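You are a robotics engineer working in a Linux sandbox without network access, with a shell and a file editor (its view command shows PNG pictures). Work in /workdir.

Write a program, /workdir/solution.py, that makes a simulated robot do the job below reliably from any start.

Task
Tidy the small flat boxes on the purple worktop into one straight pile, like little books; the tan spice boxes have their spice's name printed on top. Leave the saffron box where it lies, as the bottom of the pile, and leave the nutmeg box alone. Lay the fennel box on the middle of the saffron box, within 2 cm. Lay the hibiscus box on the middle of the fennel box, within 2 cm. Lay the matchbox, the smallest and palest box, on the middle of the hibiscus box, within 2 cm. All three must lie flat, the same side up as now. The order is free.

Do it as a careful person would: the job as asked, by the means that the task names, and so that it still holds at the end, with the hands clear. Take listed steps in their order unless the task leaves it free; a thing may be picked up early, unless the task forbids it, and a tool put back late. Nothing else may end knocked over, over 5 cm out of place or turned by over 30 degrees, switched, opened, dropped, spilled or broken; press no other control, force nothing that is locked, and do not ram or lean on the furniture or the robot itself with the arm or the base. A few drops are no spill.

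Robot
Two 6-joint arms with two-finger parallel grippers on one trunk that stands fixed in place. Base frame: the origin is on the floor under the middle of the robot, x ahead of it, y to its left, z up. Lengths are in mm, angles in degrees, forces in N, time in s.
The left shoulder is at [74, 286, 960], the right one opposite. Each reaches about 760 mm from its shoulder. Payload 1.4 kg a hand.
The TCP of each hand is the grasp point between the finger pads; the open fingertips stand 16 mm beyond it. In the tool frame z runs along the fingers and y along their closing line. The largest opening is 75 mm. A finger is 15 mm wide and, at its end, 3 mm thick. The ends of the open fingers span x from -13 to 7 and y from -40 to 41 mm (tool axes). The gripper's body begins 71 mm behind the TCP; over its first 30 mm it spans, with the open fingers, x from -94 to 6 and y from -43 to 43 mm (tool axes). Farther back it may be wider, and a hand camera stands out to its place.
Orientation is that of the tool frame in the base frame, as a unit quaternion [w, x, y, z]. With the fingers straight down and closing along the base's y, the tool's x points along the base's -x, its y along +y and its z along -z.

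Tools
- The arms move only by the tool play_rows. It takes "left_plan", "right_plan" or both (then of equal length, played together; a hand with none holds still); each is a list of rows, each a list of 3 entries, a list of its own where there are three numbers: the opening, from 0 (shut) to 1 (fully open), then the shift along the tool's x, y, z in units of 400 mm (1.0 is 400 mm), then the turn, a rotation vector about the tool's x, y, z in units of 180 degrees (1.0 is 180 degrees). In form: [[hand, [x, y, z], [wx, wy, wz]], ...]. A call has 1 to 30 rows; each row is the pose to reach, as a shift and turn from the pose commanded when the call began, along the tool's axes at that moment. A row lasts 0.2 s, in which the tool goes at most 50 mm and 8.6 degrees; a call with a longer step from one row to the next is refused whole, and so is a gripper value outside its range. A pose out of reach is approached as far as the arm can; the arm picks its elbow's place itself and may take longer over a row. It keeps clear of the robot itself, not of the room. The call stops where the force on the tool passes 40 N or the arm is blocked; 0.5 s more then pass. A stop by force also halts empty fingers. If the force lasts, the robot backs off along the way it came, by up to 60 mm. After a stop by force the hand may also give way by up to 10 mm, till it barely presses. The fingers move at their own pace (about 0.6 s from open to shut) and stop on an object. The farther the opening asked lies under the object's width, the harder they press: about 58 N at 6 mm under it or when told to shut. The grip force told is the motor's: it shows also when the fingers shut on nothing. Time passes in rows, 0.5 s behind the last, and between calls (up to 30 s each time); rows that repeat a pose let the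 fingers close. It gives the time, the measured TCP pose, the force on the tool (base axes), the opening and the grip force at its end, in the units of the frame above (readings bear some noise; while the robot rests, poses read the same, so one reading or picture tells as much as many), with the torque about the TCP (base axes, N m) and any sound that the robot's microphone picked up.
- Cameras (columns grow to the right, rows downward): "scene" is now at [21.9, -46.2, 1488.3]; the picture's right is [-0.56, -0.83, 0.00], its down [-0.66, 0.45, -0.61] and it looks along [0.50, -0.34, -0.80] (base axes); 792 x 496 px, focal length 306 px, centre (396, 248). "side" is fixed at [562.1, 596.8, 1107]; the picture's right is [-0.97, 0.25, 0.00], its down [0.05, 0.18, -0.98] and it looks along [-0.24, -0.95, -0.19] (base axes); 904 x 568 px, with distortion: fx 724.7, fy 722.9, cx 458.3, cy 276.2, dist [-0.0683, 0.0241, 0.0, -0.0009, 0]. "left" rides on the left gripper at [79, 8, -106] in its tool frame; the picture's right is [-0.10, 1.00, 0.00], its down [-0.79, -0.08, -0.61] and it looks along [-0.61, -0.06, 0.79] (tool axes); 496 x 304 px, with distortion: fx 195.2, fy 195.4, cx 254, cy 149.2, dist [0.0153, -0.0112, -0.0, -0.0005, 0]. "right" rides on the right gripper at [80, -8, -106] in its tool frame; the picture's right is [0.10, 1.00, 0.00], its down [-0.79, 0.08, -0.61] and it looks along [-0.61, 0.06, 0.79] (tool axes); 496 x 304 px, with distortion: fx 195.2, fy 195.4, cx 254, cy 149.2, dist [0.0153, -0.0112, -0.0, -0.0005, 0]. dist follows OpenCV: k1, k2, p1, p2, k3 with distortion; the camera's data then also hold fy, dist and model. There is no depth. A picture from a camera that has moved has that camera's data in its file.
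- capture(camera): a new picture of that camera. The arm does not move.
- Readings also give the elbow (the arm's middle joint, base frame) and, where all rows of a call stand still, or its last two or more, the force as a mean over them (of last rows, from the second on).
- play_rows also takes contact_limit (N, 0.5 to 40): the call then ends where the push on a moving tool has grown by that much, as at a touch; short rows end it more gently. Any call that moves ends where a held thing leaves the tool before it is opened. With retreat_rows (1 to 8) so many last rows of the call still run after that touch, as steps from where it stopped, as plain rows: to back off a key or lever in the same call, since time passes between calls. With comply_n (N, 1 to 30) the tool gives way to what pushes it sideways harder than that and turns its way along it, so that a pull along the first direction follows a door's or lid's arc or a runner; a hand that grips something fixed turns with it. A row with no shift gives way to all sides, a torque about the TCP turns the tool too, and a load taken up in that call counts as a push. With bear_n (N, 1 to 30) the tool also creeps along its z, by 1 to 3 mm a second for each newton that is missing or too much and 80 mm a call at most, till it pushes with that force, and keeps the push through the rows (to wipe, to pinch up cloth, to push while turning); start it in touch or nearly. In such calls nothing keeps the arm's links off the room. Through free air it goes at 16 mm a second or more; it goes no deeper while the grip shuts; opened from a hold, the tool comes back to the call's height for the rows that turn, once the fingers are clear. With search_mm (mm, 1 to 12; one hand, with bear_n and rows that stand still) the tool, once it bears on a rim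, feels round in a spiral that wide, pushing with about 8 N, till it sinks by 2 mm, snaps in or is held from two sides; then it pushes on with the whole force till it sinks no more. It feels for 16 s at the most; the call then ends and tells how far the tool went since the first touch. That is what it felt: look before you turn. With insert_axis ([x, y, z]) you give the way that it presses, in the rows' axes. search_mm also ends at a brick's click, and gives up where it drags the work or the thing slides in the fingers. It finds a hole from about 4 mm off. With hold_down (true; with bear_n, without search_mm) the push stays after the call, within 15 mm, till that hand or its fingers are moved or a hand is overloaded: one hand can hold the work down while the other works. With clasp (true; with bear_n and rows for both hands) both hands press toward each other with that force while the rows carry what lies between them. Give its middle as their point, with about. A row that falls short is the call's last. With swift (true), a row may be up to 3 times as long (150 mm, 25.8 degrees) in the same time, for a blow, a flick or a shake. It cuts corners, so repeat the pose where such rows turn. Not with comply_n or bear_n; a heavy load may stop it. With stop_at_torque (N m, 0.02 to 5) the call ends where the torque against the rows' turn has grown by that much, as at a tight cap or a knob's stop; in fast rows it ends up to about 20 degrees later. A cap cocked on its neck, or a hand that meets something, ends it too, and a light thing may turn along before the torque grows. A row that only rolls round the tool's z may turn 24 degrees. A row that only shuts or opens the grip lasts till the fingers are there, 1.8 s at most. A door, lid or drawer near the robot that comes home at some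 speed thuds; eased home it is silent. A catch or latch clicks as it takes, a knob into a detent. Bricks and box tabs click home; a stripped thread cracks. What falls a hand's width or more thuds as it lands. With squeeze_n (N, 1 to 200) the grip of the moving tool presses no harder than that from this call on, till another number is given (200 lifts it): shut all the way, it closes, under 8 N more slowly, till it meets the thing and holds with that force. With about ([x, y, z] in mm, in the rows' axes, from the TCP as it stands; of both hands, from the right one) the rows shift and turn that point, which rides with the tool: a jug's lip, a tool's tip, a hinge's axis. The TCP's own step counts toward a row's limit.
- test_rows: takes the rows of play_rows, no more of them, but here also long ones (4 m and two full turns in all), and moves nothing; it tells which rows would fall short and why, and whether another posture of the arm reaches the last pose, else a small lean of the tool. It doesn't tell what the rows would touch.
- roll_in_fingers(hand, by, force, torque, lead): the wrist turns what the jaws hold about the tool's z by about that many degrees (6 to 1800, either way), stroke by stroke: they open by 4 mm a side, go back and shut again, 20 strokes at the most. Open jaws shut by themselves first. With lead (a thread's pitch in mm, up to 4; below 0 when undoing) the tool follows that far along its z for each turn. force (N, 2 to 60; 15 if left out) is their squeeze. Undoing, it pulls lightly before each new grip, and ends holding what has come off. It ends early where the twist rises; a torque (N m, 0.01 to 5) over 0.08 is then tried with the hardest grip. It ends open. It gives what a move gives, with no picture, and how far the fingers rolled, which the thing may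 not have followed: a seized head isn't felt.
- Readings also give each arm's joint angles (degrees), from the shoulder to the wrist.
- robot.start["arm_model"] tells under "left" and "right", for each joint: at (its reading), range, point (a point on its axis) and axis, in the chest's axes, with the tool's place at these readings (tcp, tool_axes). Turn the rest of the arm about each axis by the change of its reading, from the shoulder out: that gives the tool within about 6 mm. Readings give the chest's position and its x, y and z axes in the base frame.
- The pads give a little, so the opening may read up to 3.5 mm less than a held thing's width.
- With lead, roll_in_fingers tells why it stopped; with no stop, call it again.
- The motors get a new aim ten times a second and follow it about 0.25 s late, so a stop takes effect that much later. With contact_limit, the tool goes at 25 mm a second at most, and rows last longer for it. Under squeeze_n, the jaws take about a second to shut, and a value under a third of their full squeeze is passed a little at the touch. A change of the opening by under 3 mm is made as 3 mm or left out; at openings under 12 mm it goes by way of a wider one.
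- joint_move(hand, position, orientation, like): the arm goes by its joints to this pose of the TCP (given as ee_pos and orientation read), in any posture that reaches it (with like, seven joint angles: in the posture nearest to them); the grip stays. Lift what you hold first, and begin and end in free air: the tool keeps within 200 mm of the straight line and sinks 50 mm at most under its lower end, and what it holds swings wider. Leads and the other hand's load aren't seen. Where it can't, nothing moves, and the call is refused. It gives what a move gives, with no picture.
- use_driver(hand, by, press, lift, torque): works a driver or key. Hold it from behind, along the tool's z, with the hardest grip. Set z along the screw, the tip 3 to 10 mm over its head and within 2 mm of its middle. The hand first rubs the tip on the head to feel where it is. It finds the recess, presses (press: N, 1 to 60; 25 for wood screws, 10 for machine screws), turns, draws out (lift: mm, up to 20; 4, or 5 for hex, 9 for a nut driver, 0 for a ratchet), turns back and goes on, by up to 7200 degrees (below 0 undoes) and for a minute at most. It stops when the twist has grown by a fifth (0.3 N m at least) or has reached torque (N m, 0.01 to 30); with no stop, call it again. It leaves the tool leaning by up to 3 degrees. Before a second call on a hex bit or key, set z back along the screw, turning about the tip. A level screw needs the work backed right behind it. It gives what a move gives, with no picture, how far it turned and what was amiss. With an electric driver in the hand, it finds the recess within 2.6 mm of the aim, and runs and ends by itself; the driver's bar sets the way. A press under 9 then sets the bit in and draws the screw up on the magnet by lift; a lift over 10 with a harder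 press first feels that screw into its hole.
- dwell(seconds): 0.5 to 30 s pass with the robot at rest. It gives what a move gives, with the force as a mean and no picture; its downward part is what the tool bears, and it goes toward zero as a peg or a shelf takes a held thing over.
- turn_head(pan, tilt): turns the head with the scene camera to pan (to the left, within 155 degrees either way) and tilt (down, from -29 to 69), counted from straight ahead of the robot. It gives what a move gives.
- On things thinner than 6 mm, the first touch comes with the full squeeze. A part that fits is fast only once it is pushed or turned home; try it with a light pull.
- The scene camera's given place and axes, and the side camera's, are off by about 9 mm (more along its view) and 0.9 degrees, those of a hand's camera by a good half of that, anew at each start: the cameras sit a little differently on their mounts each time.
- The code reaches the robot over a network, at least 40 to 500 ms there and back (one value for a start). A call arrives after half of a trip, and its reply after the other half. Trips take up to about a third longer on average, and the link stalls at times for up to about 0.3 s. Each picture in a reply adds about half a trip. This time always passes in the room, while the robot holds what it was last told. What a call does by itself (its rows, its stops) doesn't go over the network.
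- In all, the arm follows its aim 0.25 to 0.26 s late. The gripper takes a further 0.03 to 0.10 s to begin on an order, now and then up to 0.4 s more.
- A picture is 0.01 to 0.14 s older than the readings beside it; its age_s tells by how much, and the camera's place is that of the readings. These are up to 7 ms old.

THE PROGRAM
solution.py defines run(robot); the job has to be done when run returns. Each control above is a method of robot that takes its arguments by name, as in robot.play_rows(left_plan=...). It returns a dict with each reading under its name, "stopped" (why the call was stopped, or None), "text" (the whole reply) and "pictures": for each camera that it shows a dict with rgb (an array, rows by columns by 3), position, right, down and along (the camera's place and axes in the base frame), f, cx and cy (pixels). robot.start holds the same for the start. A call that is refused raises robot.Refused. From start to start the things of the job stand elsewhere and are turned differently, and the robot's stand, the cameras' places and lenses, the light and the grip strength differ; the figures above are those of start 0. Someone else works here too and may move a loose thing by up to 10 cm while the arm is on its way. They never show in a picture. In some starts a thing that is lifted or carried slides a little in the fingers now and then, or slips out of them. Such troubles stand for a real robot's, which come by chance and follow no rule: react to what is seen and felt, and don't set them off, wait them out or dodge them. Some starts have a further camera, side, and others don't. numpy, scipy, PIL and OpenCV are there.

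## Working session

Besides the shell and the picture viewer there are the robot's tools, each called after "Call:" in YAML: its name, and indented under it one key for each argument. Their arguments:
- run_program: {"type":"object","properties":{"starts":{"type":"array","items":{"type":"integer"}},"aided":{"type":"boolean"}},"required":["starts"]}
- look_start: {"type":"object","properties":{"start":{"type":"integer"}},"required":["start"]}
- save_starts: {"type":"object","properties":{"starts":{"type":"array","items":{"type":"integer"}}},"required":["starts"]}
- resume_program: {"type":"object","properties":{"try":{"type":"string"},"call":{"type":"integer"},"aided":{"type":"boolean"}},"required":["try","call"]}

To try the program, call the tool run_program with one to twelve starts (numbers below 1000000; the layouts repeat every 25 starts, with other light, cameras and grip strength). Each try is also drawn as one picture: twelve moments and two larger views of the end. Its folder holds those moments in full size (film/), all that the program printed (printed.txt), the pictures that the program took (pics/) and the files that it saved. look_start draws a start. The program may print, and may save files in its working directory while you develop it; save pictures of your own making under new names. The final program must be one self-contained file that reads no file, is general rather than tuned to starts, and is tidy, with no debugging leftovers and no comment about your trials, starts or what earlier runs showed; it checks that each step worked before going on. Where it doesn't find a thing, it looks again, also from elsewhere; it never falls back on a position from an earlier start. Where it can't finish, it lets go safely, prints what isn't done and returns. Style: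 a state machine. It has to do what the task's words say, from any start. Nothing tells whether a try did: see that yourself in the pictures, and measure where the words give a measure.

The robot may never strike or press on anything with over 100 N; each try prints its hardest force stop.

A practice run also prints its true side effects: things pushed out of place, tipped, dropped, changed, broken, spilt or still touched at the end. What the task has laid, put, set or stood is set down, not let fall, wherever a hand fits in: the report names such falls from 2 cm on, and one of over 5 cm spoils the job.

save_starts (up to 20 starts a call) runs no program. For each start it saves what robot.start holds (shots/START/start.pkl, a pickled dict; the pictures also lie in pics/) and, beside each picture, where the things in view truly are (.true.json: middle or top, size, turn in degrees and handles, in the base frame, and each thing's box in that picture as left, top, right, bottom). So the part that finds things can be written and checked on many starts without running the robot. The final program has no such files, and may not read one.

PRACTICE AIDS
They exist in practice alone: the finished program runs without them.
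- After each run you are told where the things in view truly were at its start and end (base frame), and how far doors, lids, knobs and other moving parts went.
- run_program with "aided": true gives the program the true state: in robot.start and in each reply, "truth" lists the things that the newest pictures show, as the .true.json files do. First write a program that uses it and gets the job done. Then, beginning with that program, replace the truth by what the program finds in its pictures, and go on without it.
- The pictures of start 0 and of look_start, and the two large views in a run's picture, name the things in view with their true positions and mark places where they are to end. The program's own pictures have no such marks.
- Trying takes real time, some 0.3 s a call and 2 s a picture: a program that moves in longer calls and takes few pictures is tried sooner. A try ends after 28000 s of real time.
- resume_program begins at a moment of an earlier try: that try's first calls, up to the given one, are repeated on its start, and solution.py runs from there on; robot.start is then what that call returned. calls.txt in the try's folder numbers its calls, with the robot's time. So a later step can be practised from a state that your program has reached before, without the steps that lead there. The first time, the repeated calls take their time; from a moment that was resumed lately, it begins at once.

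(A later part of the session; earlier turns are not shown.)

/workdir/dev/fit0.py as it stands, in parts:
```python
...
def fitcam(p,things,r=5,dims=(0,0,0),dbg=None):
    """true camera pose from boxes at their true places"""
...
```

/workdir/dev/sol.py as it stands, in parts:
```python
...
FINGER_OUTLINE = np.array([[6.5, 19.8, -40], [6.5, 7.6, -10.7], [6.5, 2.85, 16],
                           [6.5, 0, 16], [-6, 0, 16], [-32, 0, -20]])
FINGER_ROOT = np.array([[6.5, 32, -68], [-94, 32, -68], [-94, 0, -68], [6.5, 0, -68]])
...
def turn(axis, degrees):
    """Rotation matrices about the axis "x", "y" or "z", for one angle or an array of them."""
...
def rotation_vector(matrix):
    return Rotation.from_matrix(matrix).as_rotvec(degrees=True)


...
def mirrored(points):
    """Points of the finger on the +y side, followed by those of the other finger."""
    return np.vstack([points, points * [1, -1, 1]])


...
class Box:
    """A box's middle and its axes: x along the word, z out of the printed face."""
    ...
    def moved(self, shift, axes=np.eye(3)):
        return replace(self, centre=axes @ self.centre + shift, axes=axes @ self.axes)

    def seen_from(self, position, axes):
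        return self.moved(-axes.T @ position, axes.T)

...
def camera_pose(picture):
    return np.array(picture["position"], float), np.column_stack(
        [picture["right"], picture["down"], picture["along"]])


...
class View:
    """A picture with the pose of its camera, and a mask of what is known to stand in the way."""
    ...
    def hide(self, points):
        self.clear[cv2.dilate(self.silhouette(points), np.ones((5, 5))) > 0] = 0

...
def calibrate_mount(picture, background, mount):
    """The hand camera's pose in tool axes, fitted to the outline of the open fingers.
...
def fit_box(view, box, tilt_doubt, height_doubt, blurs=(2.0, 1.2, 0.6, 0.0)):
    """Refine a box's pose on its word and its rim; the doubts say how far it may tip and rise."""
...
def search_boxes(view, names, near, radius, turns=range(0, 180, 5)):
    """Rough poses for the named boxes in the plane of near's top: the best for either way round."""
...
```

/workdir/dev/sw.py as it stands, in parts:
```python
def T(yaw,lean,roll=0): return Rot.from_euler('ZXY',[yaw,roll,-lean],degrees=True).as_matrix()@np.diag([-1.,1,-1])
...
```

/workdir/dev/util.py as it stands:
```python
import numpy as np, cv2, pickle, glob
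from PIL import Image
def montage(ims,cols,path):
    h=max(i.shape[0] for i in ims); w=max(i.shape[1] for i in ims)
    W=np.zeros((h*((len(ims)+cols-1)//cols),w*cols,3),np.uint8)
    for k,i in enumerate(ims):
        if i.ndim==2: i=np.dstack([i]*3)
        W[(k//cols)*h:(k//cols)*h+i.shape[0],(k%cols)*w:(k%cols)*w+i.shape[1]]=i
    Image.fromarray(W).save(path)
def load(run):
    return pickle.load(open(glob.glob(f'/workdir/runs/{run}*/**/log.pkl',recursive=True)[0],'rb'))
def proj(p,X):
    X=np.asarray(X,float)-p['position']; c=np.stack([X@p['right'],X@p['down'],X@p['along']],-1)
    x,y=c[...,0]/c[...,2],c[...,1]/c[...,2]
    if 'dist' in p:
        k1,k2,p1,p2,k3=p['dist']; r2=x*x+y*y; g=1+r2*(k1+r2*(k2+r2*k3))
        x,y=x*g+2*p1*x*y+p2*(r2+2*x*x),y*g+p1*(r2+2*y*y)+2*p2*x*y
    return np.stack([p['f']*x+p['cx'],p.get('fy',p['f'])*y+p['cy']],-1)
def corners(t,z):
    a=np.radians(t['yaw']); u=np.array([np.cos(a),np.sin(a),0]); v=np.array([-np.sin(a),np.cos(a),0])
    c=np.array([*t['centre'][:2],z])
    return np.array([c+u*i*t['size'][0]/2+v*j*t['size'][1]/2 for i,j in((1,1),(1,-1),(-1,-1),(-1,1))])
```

```bash
cd /workdir/dev; cat > t_hand.py <<'EOF'
import time, sys
from util import *
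from sol import *
from fit0 import fitcam
np.set_printoptions(precision=1,suppress=True,linewidth=200)
def pose(r,side):
    w,x,y,z=r[side+'_orientation']
    return np.array(r[side+'_ee_pos'],float),Rotation.from_quat([x,y,z,w]).as_matrix()
def bg(p):
    r,g,b=cv2.split(p['rgb'].astype(np.float32)); return np.abs(r-g)+np.maximum(0,g-110)
rng=np.random.default_rng(0)
for run in sys.argv[1:]:
    st,L=load(run)
    things={t['name']:t for n,tag,r in [(0,0,st)]+L for t in r.get('truth',[])[::-1] if 'size' in t}
    for side in ('left','right'):
        p0,R0=pose(st,side); c,A=camera_pose(st['pictures'][side]); nominal=(R0.T@(c-p0),R0.T@A)
        acc=bg(st['pictures'][side])
        for n,tag,r in L:
            if n!='capture' or side not in r['pictures'] or r[side+'_grip_width']<74: continue
            p=r['pictures'][side]; acc=np.maximum(acc,bg(p))
            m1=calibrate_mount(p,bg(p),nominal); m=calibrate_mount(p,acc,nominal)
            f=lambda m: 'None' if m is None else f"{m[0]-nominal[0]} {rotation_vector(m[1]@nominal[1].T)}"
            out=f"{run} {side} {tag[:6]:6} single {f(m1)} acc {f(m)}"
            if tag in things and m is not None:
                c,A=camera_pose(p); R=A@nominal[1].T; P=c-R@nominal[0]
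                t=things[tag]; true=Box(tag,np.array(t['centre']),turn('z',t['yaw']))
                v=View(p,*m)
                for s in (1,-1): v.hide((np.vstack([FINGER_OUTLINE,FINGER_ROOT])+[0,37.5,0])*[1,s,1])
                v.hide(mirrored(FINGER_ROOT+[0,37.5,0]))
                near=true.moved(np.r_[rng.normal(0,12,2),0]).seen_from(P,R)
                t0=time.time()
                C=search_boxes(v,[tag],near,45,range(-20,21,5)); b=fit_box(v,C[0],8,15)
                w=b.moved(P,R)
                q,x,e,k=fitcam(p,list(things.values()),6.4)
                cq,Aq=camera_pose(q); Rq=Aq@m[1].T; wq=b.moved(cq-Rq@m[0],Rq)
                out+=f" | {C[0].score:.2f} {b.score:.2f} err {w.centre-true.centre} rot {rotation_vector(true.axes@w.axes.T)} vs multi {wq.centre-true.centre} {rotation_vector(true.axes@wq.axes.T)} {time.time()-t0:.2f}"
            print(out)
EOF
python3 t_hand.py 004_start3 004_start4
```

```text
004_start3 left        single [-4.7 -1.1  8.6] [0.4 0.2 0.6] acc [-4.8 -1.1  8.6] [0.4 0.2 0.6]
004_start3 left hibisc single [-4.6 -2.8  8.4] [ 0.   0.3 -0.1] acc [-4.8 -2.7  8.7] [ 0.   0.3 -0. ] | 1.78 0.99 err [ 4.1 -5.6 -3.4] rot [-2.3  1.8 -2.8] vs multi [-0.  -0.1  0.2] [-0.3  0.3  0. ] 0.17
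004_start3 left hibisc single [-4.8 -0.8  8.8] [0.6 0.3 0.6] acc [-4.9 -1.5  8.9] [0.3 0.4 0.4] | 1.75 0.99 err [ 2.3 -6.  -1.4] rot [-1.6  2.5 -2.4] vs multi [-0.2  0.   0.8] [-0.   0.3 -0.1] 0.20
004_start3 left hibisc single [-4.3 -2.   8.3] [-0.1  0.1  0.5] acc [-5.  -1.5  8.9] [0.3 0.5 0.4] | 1.76 0.99 err [ 2.5 -0.9  6.1] rot [-1.2  3.3 -2.4] vs multi [-0.   0.1 -0.1] [0.2 0.  0. ] 0.18
004_start3 left hibisc single [-4.6 -1.2  9. ] [0.4 0.  0.5] acc [-5.1 -1.8  9.1] [0.3 0.5 0.3] | 1.81 0.99 err [ 2.4 -4.5 -0.7] rot [-1.4  2.  -2.9] vs multi [-0.2 -0.1  0.6] [-0.1  0.1 -0. ] 0.12
004_start3 left matchb single [-4.5 -1.9  8.7] [0.2 0.1 0.3] acc [-5.2 -1.8  9.1] [0.3 0.5 0.3] | 1.83 0.96 err [ 6.7 -6.8 -3. ] rot [-1.6  2.5 -2.5] vs multi [-0.   0.  -0.1] [-0.6 -0.7 -0.2] 0.12
004_start3 left matchb single [-3.8 -3.6  8.4] [-0.1 -0.3 -0.4] acc [-5.1 -1.8  9.2] [0.3 0.5 0.3] | 1.82 0.96 err [ 1.  -9.7  2.1] rot [-1.2  2.9 -3.2] vs multi [-0.4  0.2  0.5] [-1.1 -0.3 -0.6] 0.11
004_start3 right        single [-6.2  4.2  8.4] [-0.3  0.1 -0.5] acc [-6.1  4.5  8.5] [-0.3  0.1 -0.3]
004_start3 right fennel single [-5.9  3.5  8.7] [-0.4 -0.1 -0.7] acc [-5.8  3.5  8.8] [-0.5 -0.1 -0.7] | 1.80 0.99 err [-2.2  0.3 -1. ] rot [ 0.8  0.7 -1.9] vs multi [-0.   0.1  0.5] [0.5 0.7 0.1] 0.11
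004_start3 right fennel single [-5.8  3.9  8.8] [-0.3 -0.1 -0.6] acc [-5.7  3.7  9. ] [-0.4 -0.2 -0.6] | 1.86 0.99 err [-3.  -0.6  0.8] rot [ 0.4  0.4 -2.2] vs multi [-0.   0.   0.7] [0.1 0.8 0. ] 0.11
004_start3 right fennel single [-5.4  5.   9.1] [-0.  -0.2 -0.3] acc [-5.5  4.9  9.4] [ 0.  -0.2 -0.4] | 1.76 0.99 err [ 3.2  2.4 -1. ] rot [ 0.  -0.  -1.7] vs multi [-0.  -0.1  0.4] [-0.3 -0.1 -0.1] 0.13
004_start3 right fennel single [-6.   4.7  8.7] [-0.2  0.1 -0.2] acc [-5.5  4.9  9.5] [-0.  -0.2 -0.4] | 1.82 0.99 err [ 3.2 -1.4 -0.1] rot [ 0.5  0.  -1.5] vs multi [ 0.  -0.1  0.3] [-0.4  0.1 -0. ] 0.11
004_start3 right fennel single [-5.5  5.8  9.3] [ 0.2 -0.3 -0. ] acc [-5.4  5.3  9.6] [ 0.1 -0.3 -0.3] | 1.74 0.99 err [ 3.9  1.6 -1.6] rot [ 0.   0.3 -1.2] vs multi [ 0.  -0.2  0.3] [-0.3 -0.1  0. ] 0.12
004_start3 right saffro single [-5.8  4.   8.5] [-0.4 -0.1 -0.5] acc [-5.3  5.2  9.6] [ 0.1 -0.3 -0.3] | 1.84 0.99 err [-2.5 -0.2 -1.5] rot [ 1.5 -0.6 -1. ] vs multi [-0.   0.   0.3] [ 0.4 -0.5  0.4] 0.11
004_start3 right saffro single [-5.8  3.7  8.9] [-0.4 -0.1 -0.6] acc [-5.3  5.2  9.6] [ 0.1 -0.4 -0.3] | 1.83 0.99 err [-4.   1.3 -1.9] rot [ 1.3 -0.5 -1.4] vs multi [-0.1 -0.   0.5] [ 0.1 -0.4  0.4] 0.12
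004_start3 right saffro single [-6.   3.7  8.5] [-0.4  0.  -0.6] acc [-5.4  5.2  9.6] [ 0.1 -0.3 -0.4] | 1.81 0.99 err [-4.4  2.8 -1.9] rot [ 1.6 -1.3 -1.3] vs multi [ 0.1  0.  -0.1] [ 0.6 -0.6  0.4] 0.10
004_start3 right saffro single [-5.9  3.9  8.6] [-0.4  0.  -0.5] acc [-5.4  5.2  9.6] [ 0.1 -0.3 -0.3] | 1.73 0.99 err [-2.2 -0.2 -1.1] rot [ 1.4 -0.4 -1.3] vs multi [-0.1  0.   0.3] [-0.3 -0.4  0.3] 0.10
004_start3 right saffro single [-5.9  3.9  8.7] [-0.4 -0.  -0.5] acc [-5.4  5.2  9.6] [ 0.1 -0.3 -0.3] | 1.81 0.99 err [-2.6 -2.6 -1.6] rot [ 1.1 -0.6 -0.9] vs multi [-0.1  0.   0.3] [-0.3 -0.4  0.4] 0.15
004_start3 right hibisc single [-6.1  3.3  8.7] [-0.5  0.1 -0.7] acc [-5.5  4.6  9.6] [ 0.  -0.3 -0.6] | 1.74 0.99 err [-3.   1.1 -0.1] rot [ 0.8  0.3 -1.7] vs multi [-0.2 -0.1  0.5] [ 0.   0.3 -0. ] 0.21
004_start3 right matchb single [-5.9  3.7  8.9] [-0.4 -0.1 -0.6] acc [-5.5  4.4  9.7] [-0.  -0.3 -0.6] | 1.82 0.98 err [-2.3 -0.3 -1.1] rot [-0.9 -0.7 -1.9] vs multi [-0.1  0.1  0.8] [-1.6 -0.6 -0.1] 0.18
004_start3 right matchb single [-5.7  3.3  8.9] [-0.5 -0.2 -0.8] acc [-5.3  4.1  9.8] [-0.1 -0.4 -0.7] | 1.80 0.98 err [-2.5 -0.3 -2.5] rot [ 0.3 -0.2 -2.1] vs multi [-0.1 -0.1  0.2] [-0.5 -0.3 -0.1] 0.18
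004_start3 right matchb single [-6.3  4.1  8.5] [-0.5  0.3 -0.3] acc [-5.7  5.8  9.5] [ 0.2  0.  -0. ] | 1.82 0.97 err [2.8 2.5 0.9] rot [ 0.7  0.2 -1.6] vs multi [-0.1 -0.4  0.8] [ 0.6 -0.2 -0.1] 0.15
004_start4 left        single [ 2.8 -1.4 -3.9] [-0.  -0.2  0.4] acc [ 2.8 -1.3 -3.7] [-0.  -0.2  0.5]
004_start4 left hibisc single [ 2.  -2.9 -4. ] [-0.4  0.2  0. ] acc [ 2.5 -2.3 -3.4] [-0.2 -0.1  0.1] | 1.84 0.99 err [ 6.5 -6.1  2. ] rot [ 0.1  2.7 -2.6] vs multi [-0.   0.1  0.1] [-0.1  0.2 -0. ] 0.26
004_start4 left hibisc single [ 2.7 -2.5 -3.3] [-0.4 -0.2  0.2] acc [ 2.7 -2.4 -3.1] [-0.3 -0.2  0.1] | 1.79 0.99 err [ 4.5 -1.7 -0.5] rot [-1.   1.7 -2.3] vs multi [-0.   0.   0.6] [ 0.1 -0.1 -0. ] 0.25
004_start4 left hibisc single [ 1.3 -1.8 -3.4] [-0.2  0.5  0.4] acc [ 1.9 -1.3 -2.8] [-0.   0.1  0.5] | 1.86 0.99 err [ 2.3 -5.8 -1. ] rot [-0.3  1.7 -1.7] vs multi [-0.1  0.   0.5] [-0.1  0.1  0. ] 0.25
004_start4 left hibisc single [ 1.9 -0.1 -3.1] [-0.   0.1  1.1] acc [ 1.9 -1.  -2.6] [-0.   0.1  0.6] | 1.77 0.99 err [ 2.7 -4.   0.4] rot [-0.1  2.6 -1.5] vs multi [-0.1  0.   0.3] [ 0.  -0.1 -0. ] 0.22
004_start4 left matchb single [ 1.9 -1.8 -4.2] [-0.1  0.3  0.4] acc [ 1.9 -1.  -2.7] [-0.   0.2  0.6] | 1.83 0.96 err [ 0.4 -7.8 -3.2] rot [-0.2  1.5 -1.3] vs multi [-0.   0.1 -0.2] [-0.5 -0.2  0.2] 0.14
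004_start4 left matchb single [ 2.1 -1.5 -3.3] [0.  0.1 0.3] acc [ 1.8 -1.2 -2.7] [-0.   0.2  0.5] | 1.85 0.96 err [ 0.8 -8.7 -2.1] rot [ 0.1  1.  -1.5] vs multi [-0.1  0.1  0.2] [-0.5 -0.6  0.1] 0.11
004_start4 right        single [4.3 0.6 0.2] [0.2 0.3 0.2] acc [4.5 0.8 0.4] [0.2 0.2 0.2]
004_start4 right fennel single [4.7 2.1 0.4] [0.4 0.1 0.7] acc [4.8 1.4 0.4] [0.4 0.1 0.4] | 1.81 0.99 err [-4.2 -2.1 -3.6] rot [-1.4 -1.   2.2] vs multi [ 0.  -0.   0.2] [-0.4  0.4  0. ] 0.17
004_start4 right fennel single [4.5 1.1 0. ] [0.1 0.2 0.5] acc [4.8 1.6 0.5] [0.4 0.  0.5] | 1.85 0.99 err [-4.9 -2.4  0.3] rot [-0.6 -1.   2.9] vs multi [-0.2 -0.1  0.9] [-0.1  0.2  0. ] 0.12
004_start4 right fennel single [ 4.7 -0.7  1.7] [-0.  -0.1 -0.3] acc [ 4.5 -0.2  1.7] [ 0.1  0.  -0.1] | 1.75 0.99 err [-4.2 -3.8 -4.6] rot [-1.2 -2.2  2. ] vs multi [-0.  -0.1  0.2] [-0.2  0.   0. ] 0.13
004_start4 right fennel single [4.7 1.1 0.9] [0.3 0.1 0.3] acc [4.7 0.1 1.9] [ 0.2 -0.1 -0.1] | 1.79 0.98 err [-6.5 -4.1 -0.8] rot [-0.5 -2.3  2.3] vs multi [ 0.1 -0.2  0.4] [ 0.  -0.1  0. ] 0.14
004_start4 right fennel single [ 3.1 -0.   0.4] [-0.1  0.9  0. ] acc [4.  0.3 1.9] [0.1 0.3 0. ] | 1.82 0.99 err [ 2.7 -0.4 -1.1] rot [-0.4 -1.9  2.5] vs multi [ 0.1  0.1 -0.4] [ 0.2 -2.4 -0. ] 0.11
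004_start4 right saffro single [ 4.8 -0.4  0.7] [-0.1 -0.1 -0. ] acc [4.1 0.2 2. ] [ 0.1  0.3 -0. ] | 1.83 0.99 err [ 2.3  1.5 -0.7] rot [-1.1 -1.7  2.2] vs multi [0.1 0.  0.4] [ 0.4 -0.1  0.3] 0.17
004_start4 right saffro single [ 3.9 -0.2  0.3] [ 0.   0.4 -0. ] acc [4.  0.3 2. ] [0.1 0.3 0. ] | 1.79 0.98 err [-0.   0.7 -1.7] rot [-1.6 -1.5  2.1] vs multi [-0.2 -0.1  0.3] [-0.  -0.1  0.4] 0.16
004_start4 right saffro single [4.3 0.1 0. ] [0.  0.3 0. ] acc [4.  0.2 2. ] [0.1 0.3 0. ] | 1.83 0.99 err [ 1.8 -0.6 -1.1] rot [-1.3 -1.9  2.6] vs multi [-0.   0.1  0.2] [ 0.5 -0.2  0.4] 0.27
004_start4 right saffro single [ 4.3 -0.7  0.5] [-0.1  0.2 -0.2] acc [4.  0.2 2. ] [0.1 0.3 0. ] | 1.73 0.99 err [-2.6  0.3 -1.4] rot [-2.  -2.2  1.9] vs multi [ 0.1 -0.4  0.6] [-0.5 -0.1  0.3] 0.20
004_start4 right saffro single [ 3.8 -0.5 -0.1] [-0.1  0.5 -0.1] acc [4.  0.2 2. ] [0.1 0.3 0. ] | 1.80 0.99 err [ 0.2  0.1 -2.2] rot [-2.1 -1.8  1.8] vs multi [-0.  -0.3  0.2] [-0.3 -0.1  0.2] 0.12
004_start4 right hibisc single [4.4 0.7 0.2] [0.2 0.2 0.2] acc [4.  0.2 2. ] [0.1 0.3 0. ] | 1.74 0.99 err [ 1.  -0.7  0.8] rot [-1.8 -1.6  2. ] vs multi [-0.3 -0.5  0.5] [0.  0.2 0. ] 0.13
004_start4 right matchb single [4.5 0.4 0.7] [0.1 0.1 0.2] acc [3.9 0.3 2. ] [0.1 0.4 0. ] | 0.54 0.00 err [15.5  5.6 -0. ] rot [  -0.   -0. -170.] vs multi [13.9  2.1 -2.2] [   2.7   -2.2 -171.9] 0.10
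004_start4 right matchb single [4.4 0.8 0.4] [0.1 0.2 0.4] acc [3.9 0.3 2. ] [0.1 0.4 0. ] | 0.49 0.00 err [ -2.8 -33.2  -0. ] rot [  -0.   -0. -160.] vs multi [ -3.  -37.4  -1.6] [   2.8   -1.9 -161.9] 0.10
004_start4 right matchb single [ 4.5 -0.3  0.8] [-0.   0.1 -0.1] acc [3.9 0.2 2. ] [0.1 0.4 0. ] | 1.86 0.98 err [-1.1  0.7  1.3] rot [-2.1 -2.9  2.2] vs multi [-0.3  0.1  0.6] [-0.6 -0.8  0.1] 0.12
```

```bash
cd /workdir/dev; python3 -c "
from util import *
st,L=load('004_start4')
ims=[]
for n,t,r in L:
    if n=='capture' and t=='matchbox' and 'right' in r['pictures']:
        ims.append(r['pictures']['right']['rgb']); print(r['right_ee_pos'],r['right_orientation'],[(x['name'],x['centre']) for x in r['truth'] if 'size' in x])
montage(ims,3,'/tmp/b.png')
"
```

```text
[495.8, -82.4, 904.9] [0.065, 0.206, 0.976, -0.019] [('fennel box', [439.0, -231.0, 833.0]), ('saffron box', [480.0, -94.0, 833.0]), ('hibiscus box', [489.0, 11.0, 833.0]), ('matchbox', [406.0, 6.0, 832.0]), ('nutmeg box', [640.0, -88.0, 833.0])]
[492.4, -80.3, 908.0] [0.06, 0.232, 0.971, -0.021] [('fennel box', [439.0, -231.0, 833.0]), ('saffron box', [480.0, -94.0, 833.0]), ('hibiscus box', [489.0, 11.0, 833.0]), ('matchbox', [406.0, 6.0, 832.0]), ('nutmeg box', [640.0, -88.0, 833.0])]
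[431.3, 5.1, 886.2] [0.015, 0.172, 0.984, 0.045] [('fennel box', [439.0, -231.0, 833.0]), ('saffron box', [480.0, -94.0, 833.0]), ('hibiscus box', [489.0, 11.0, 833.0]), ('matchbox', [406.0, 6.0, 832.0]), ('nutmeg box', [640.0, -88.0, 833.0])]
```

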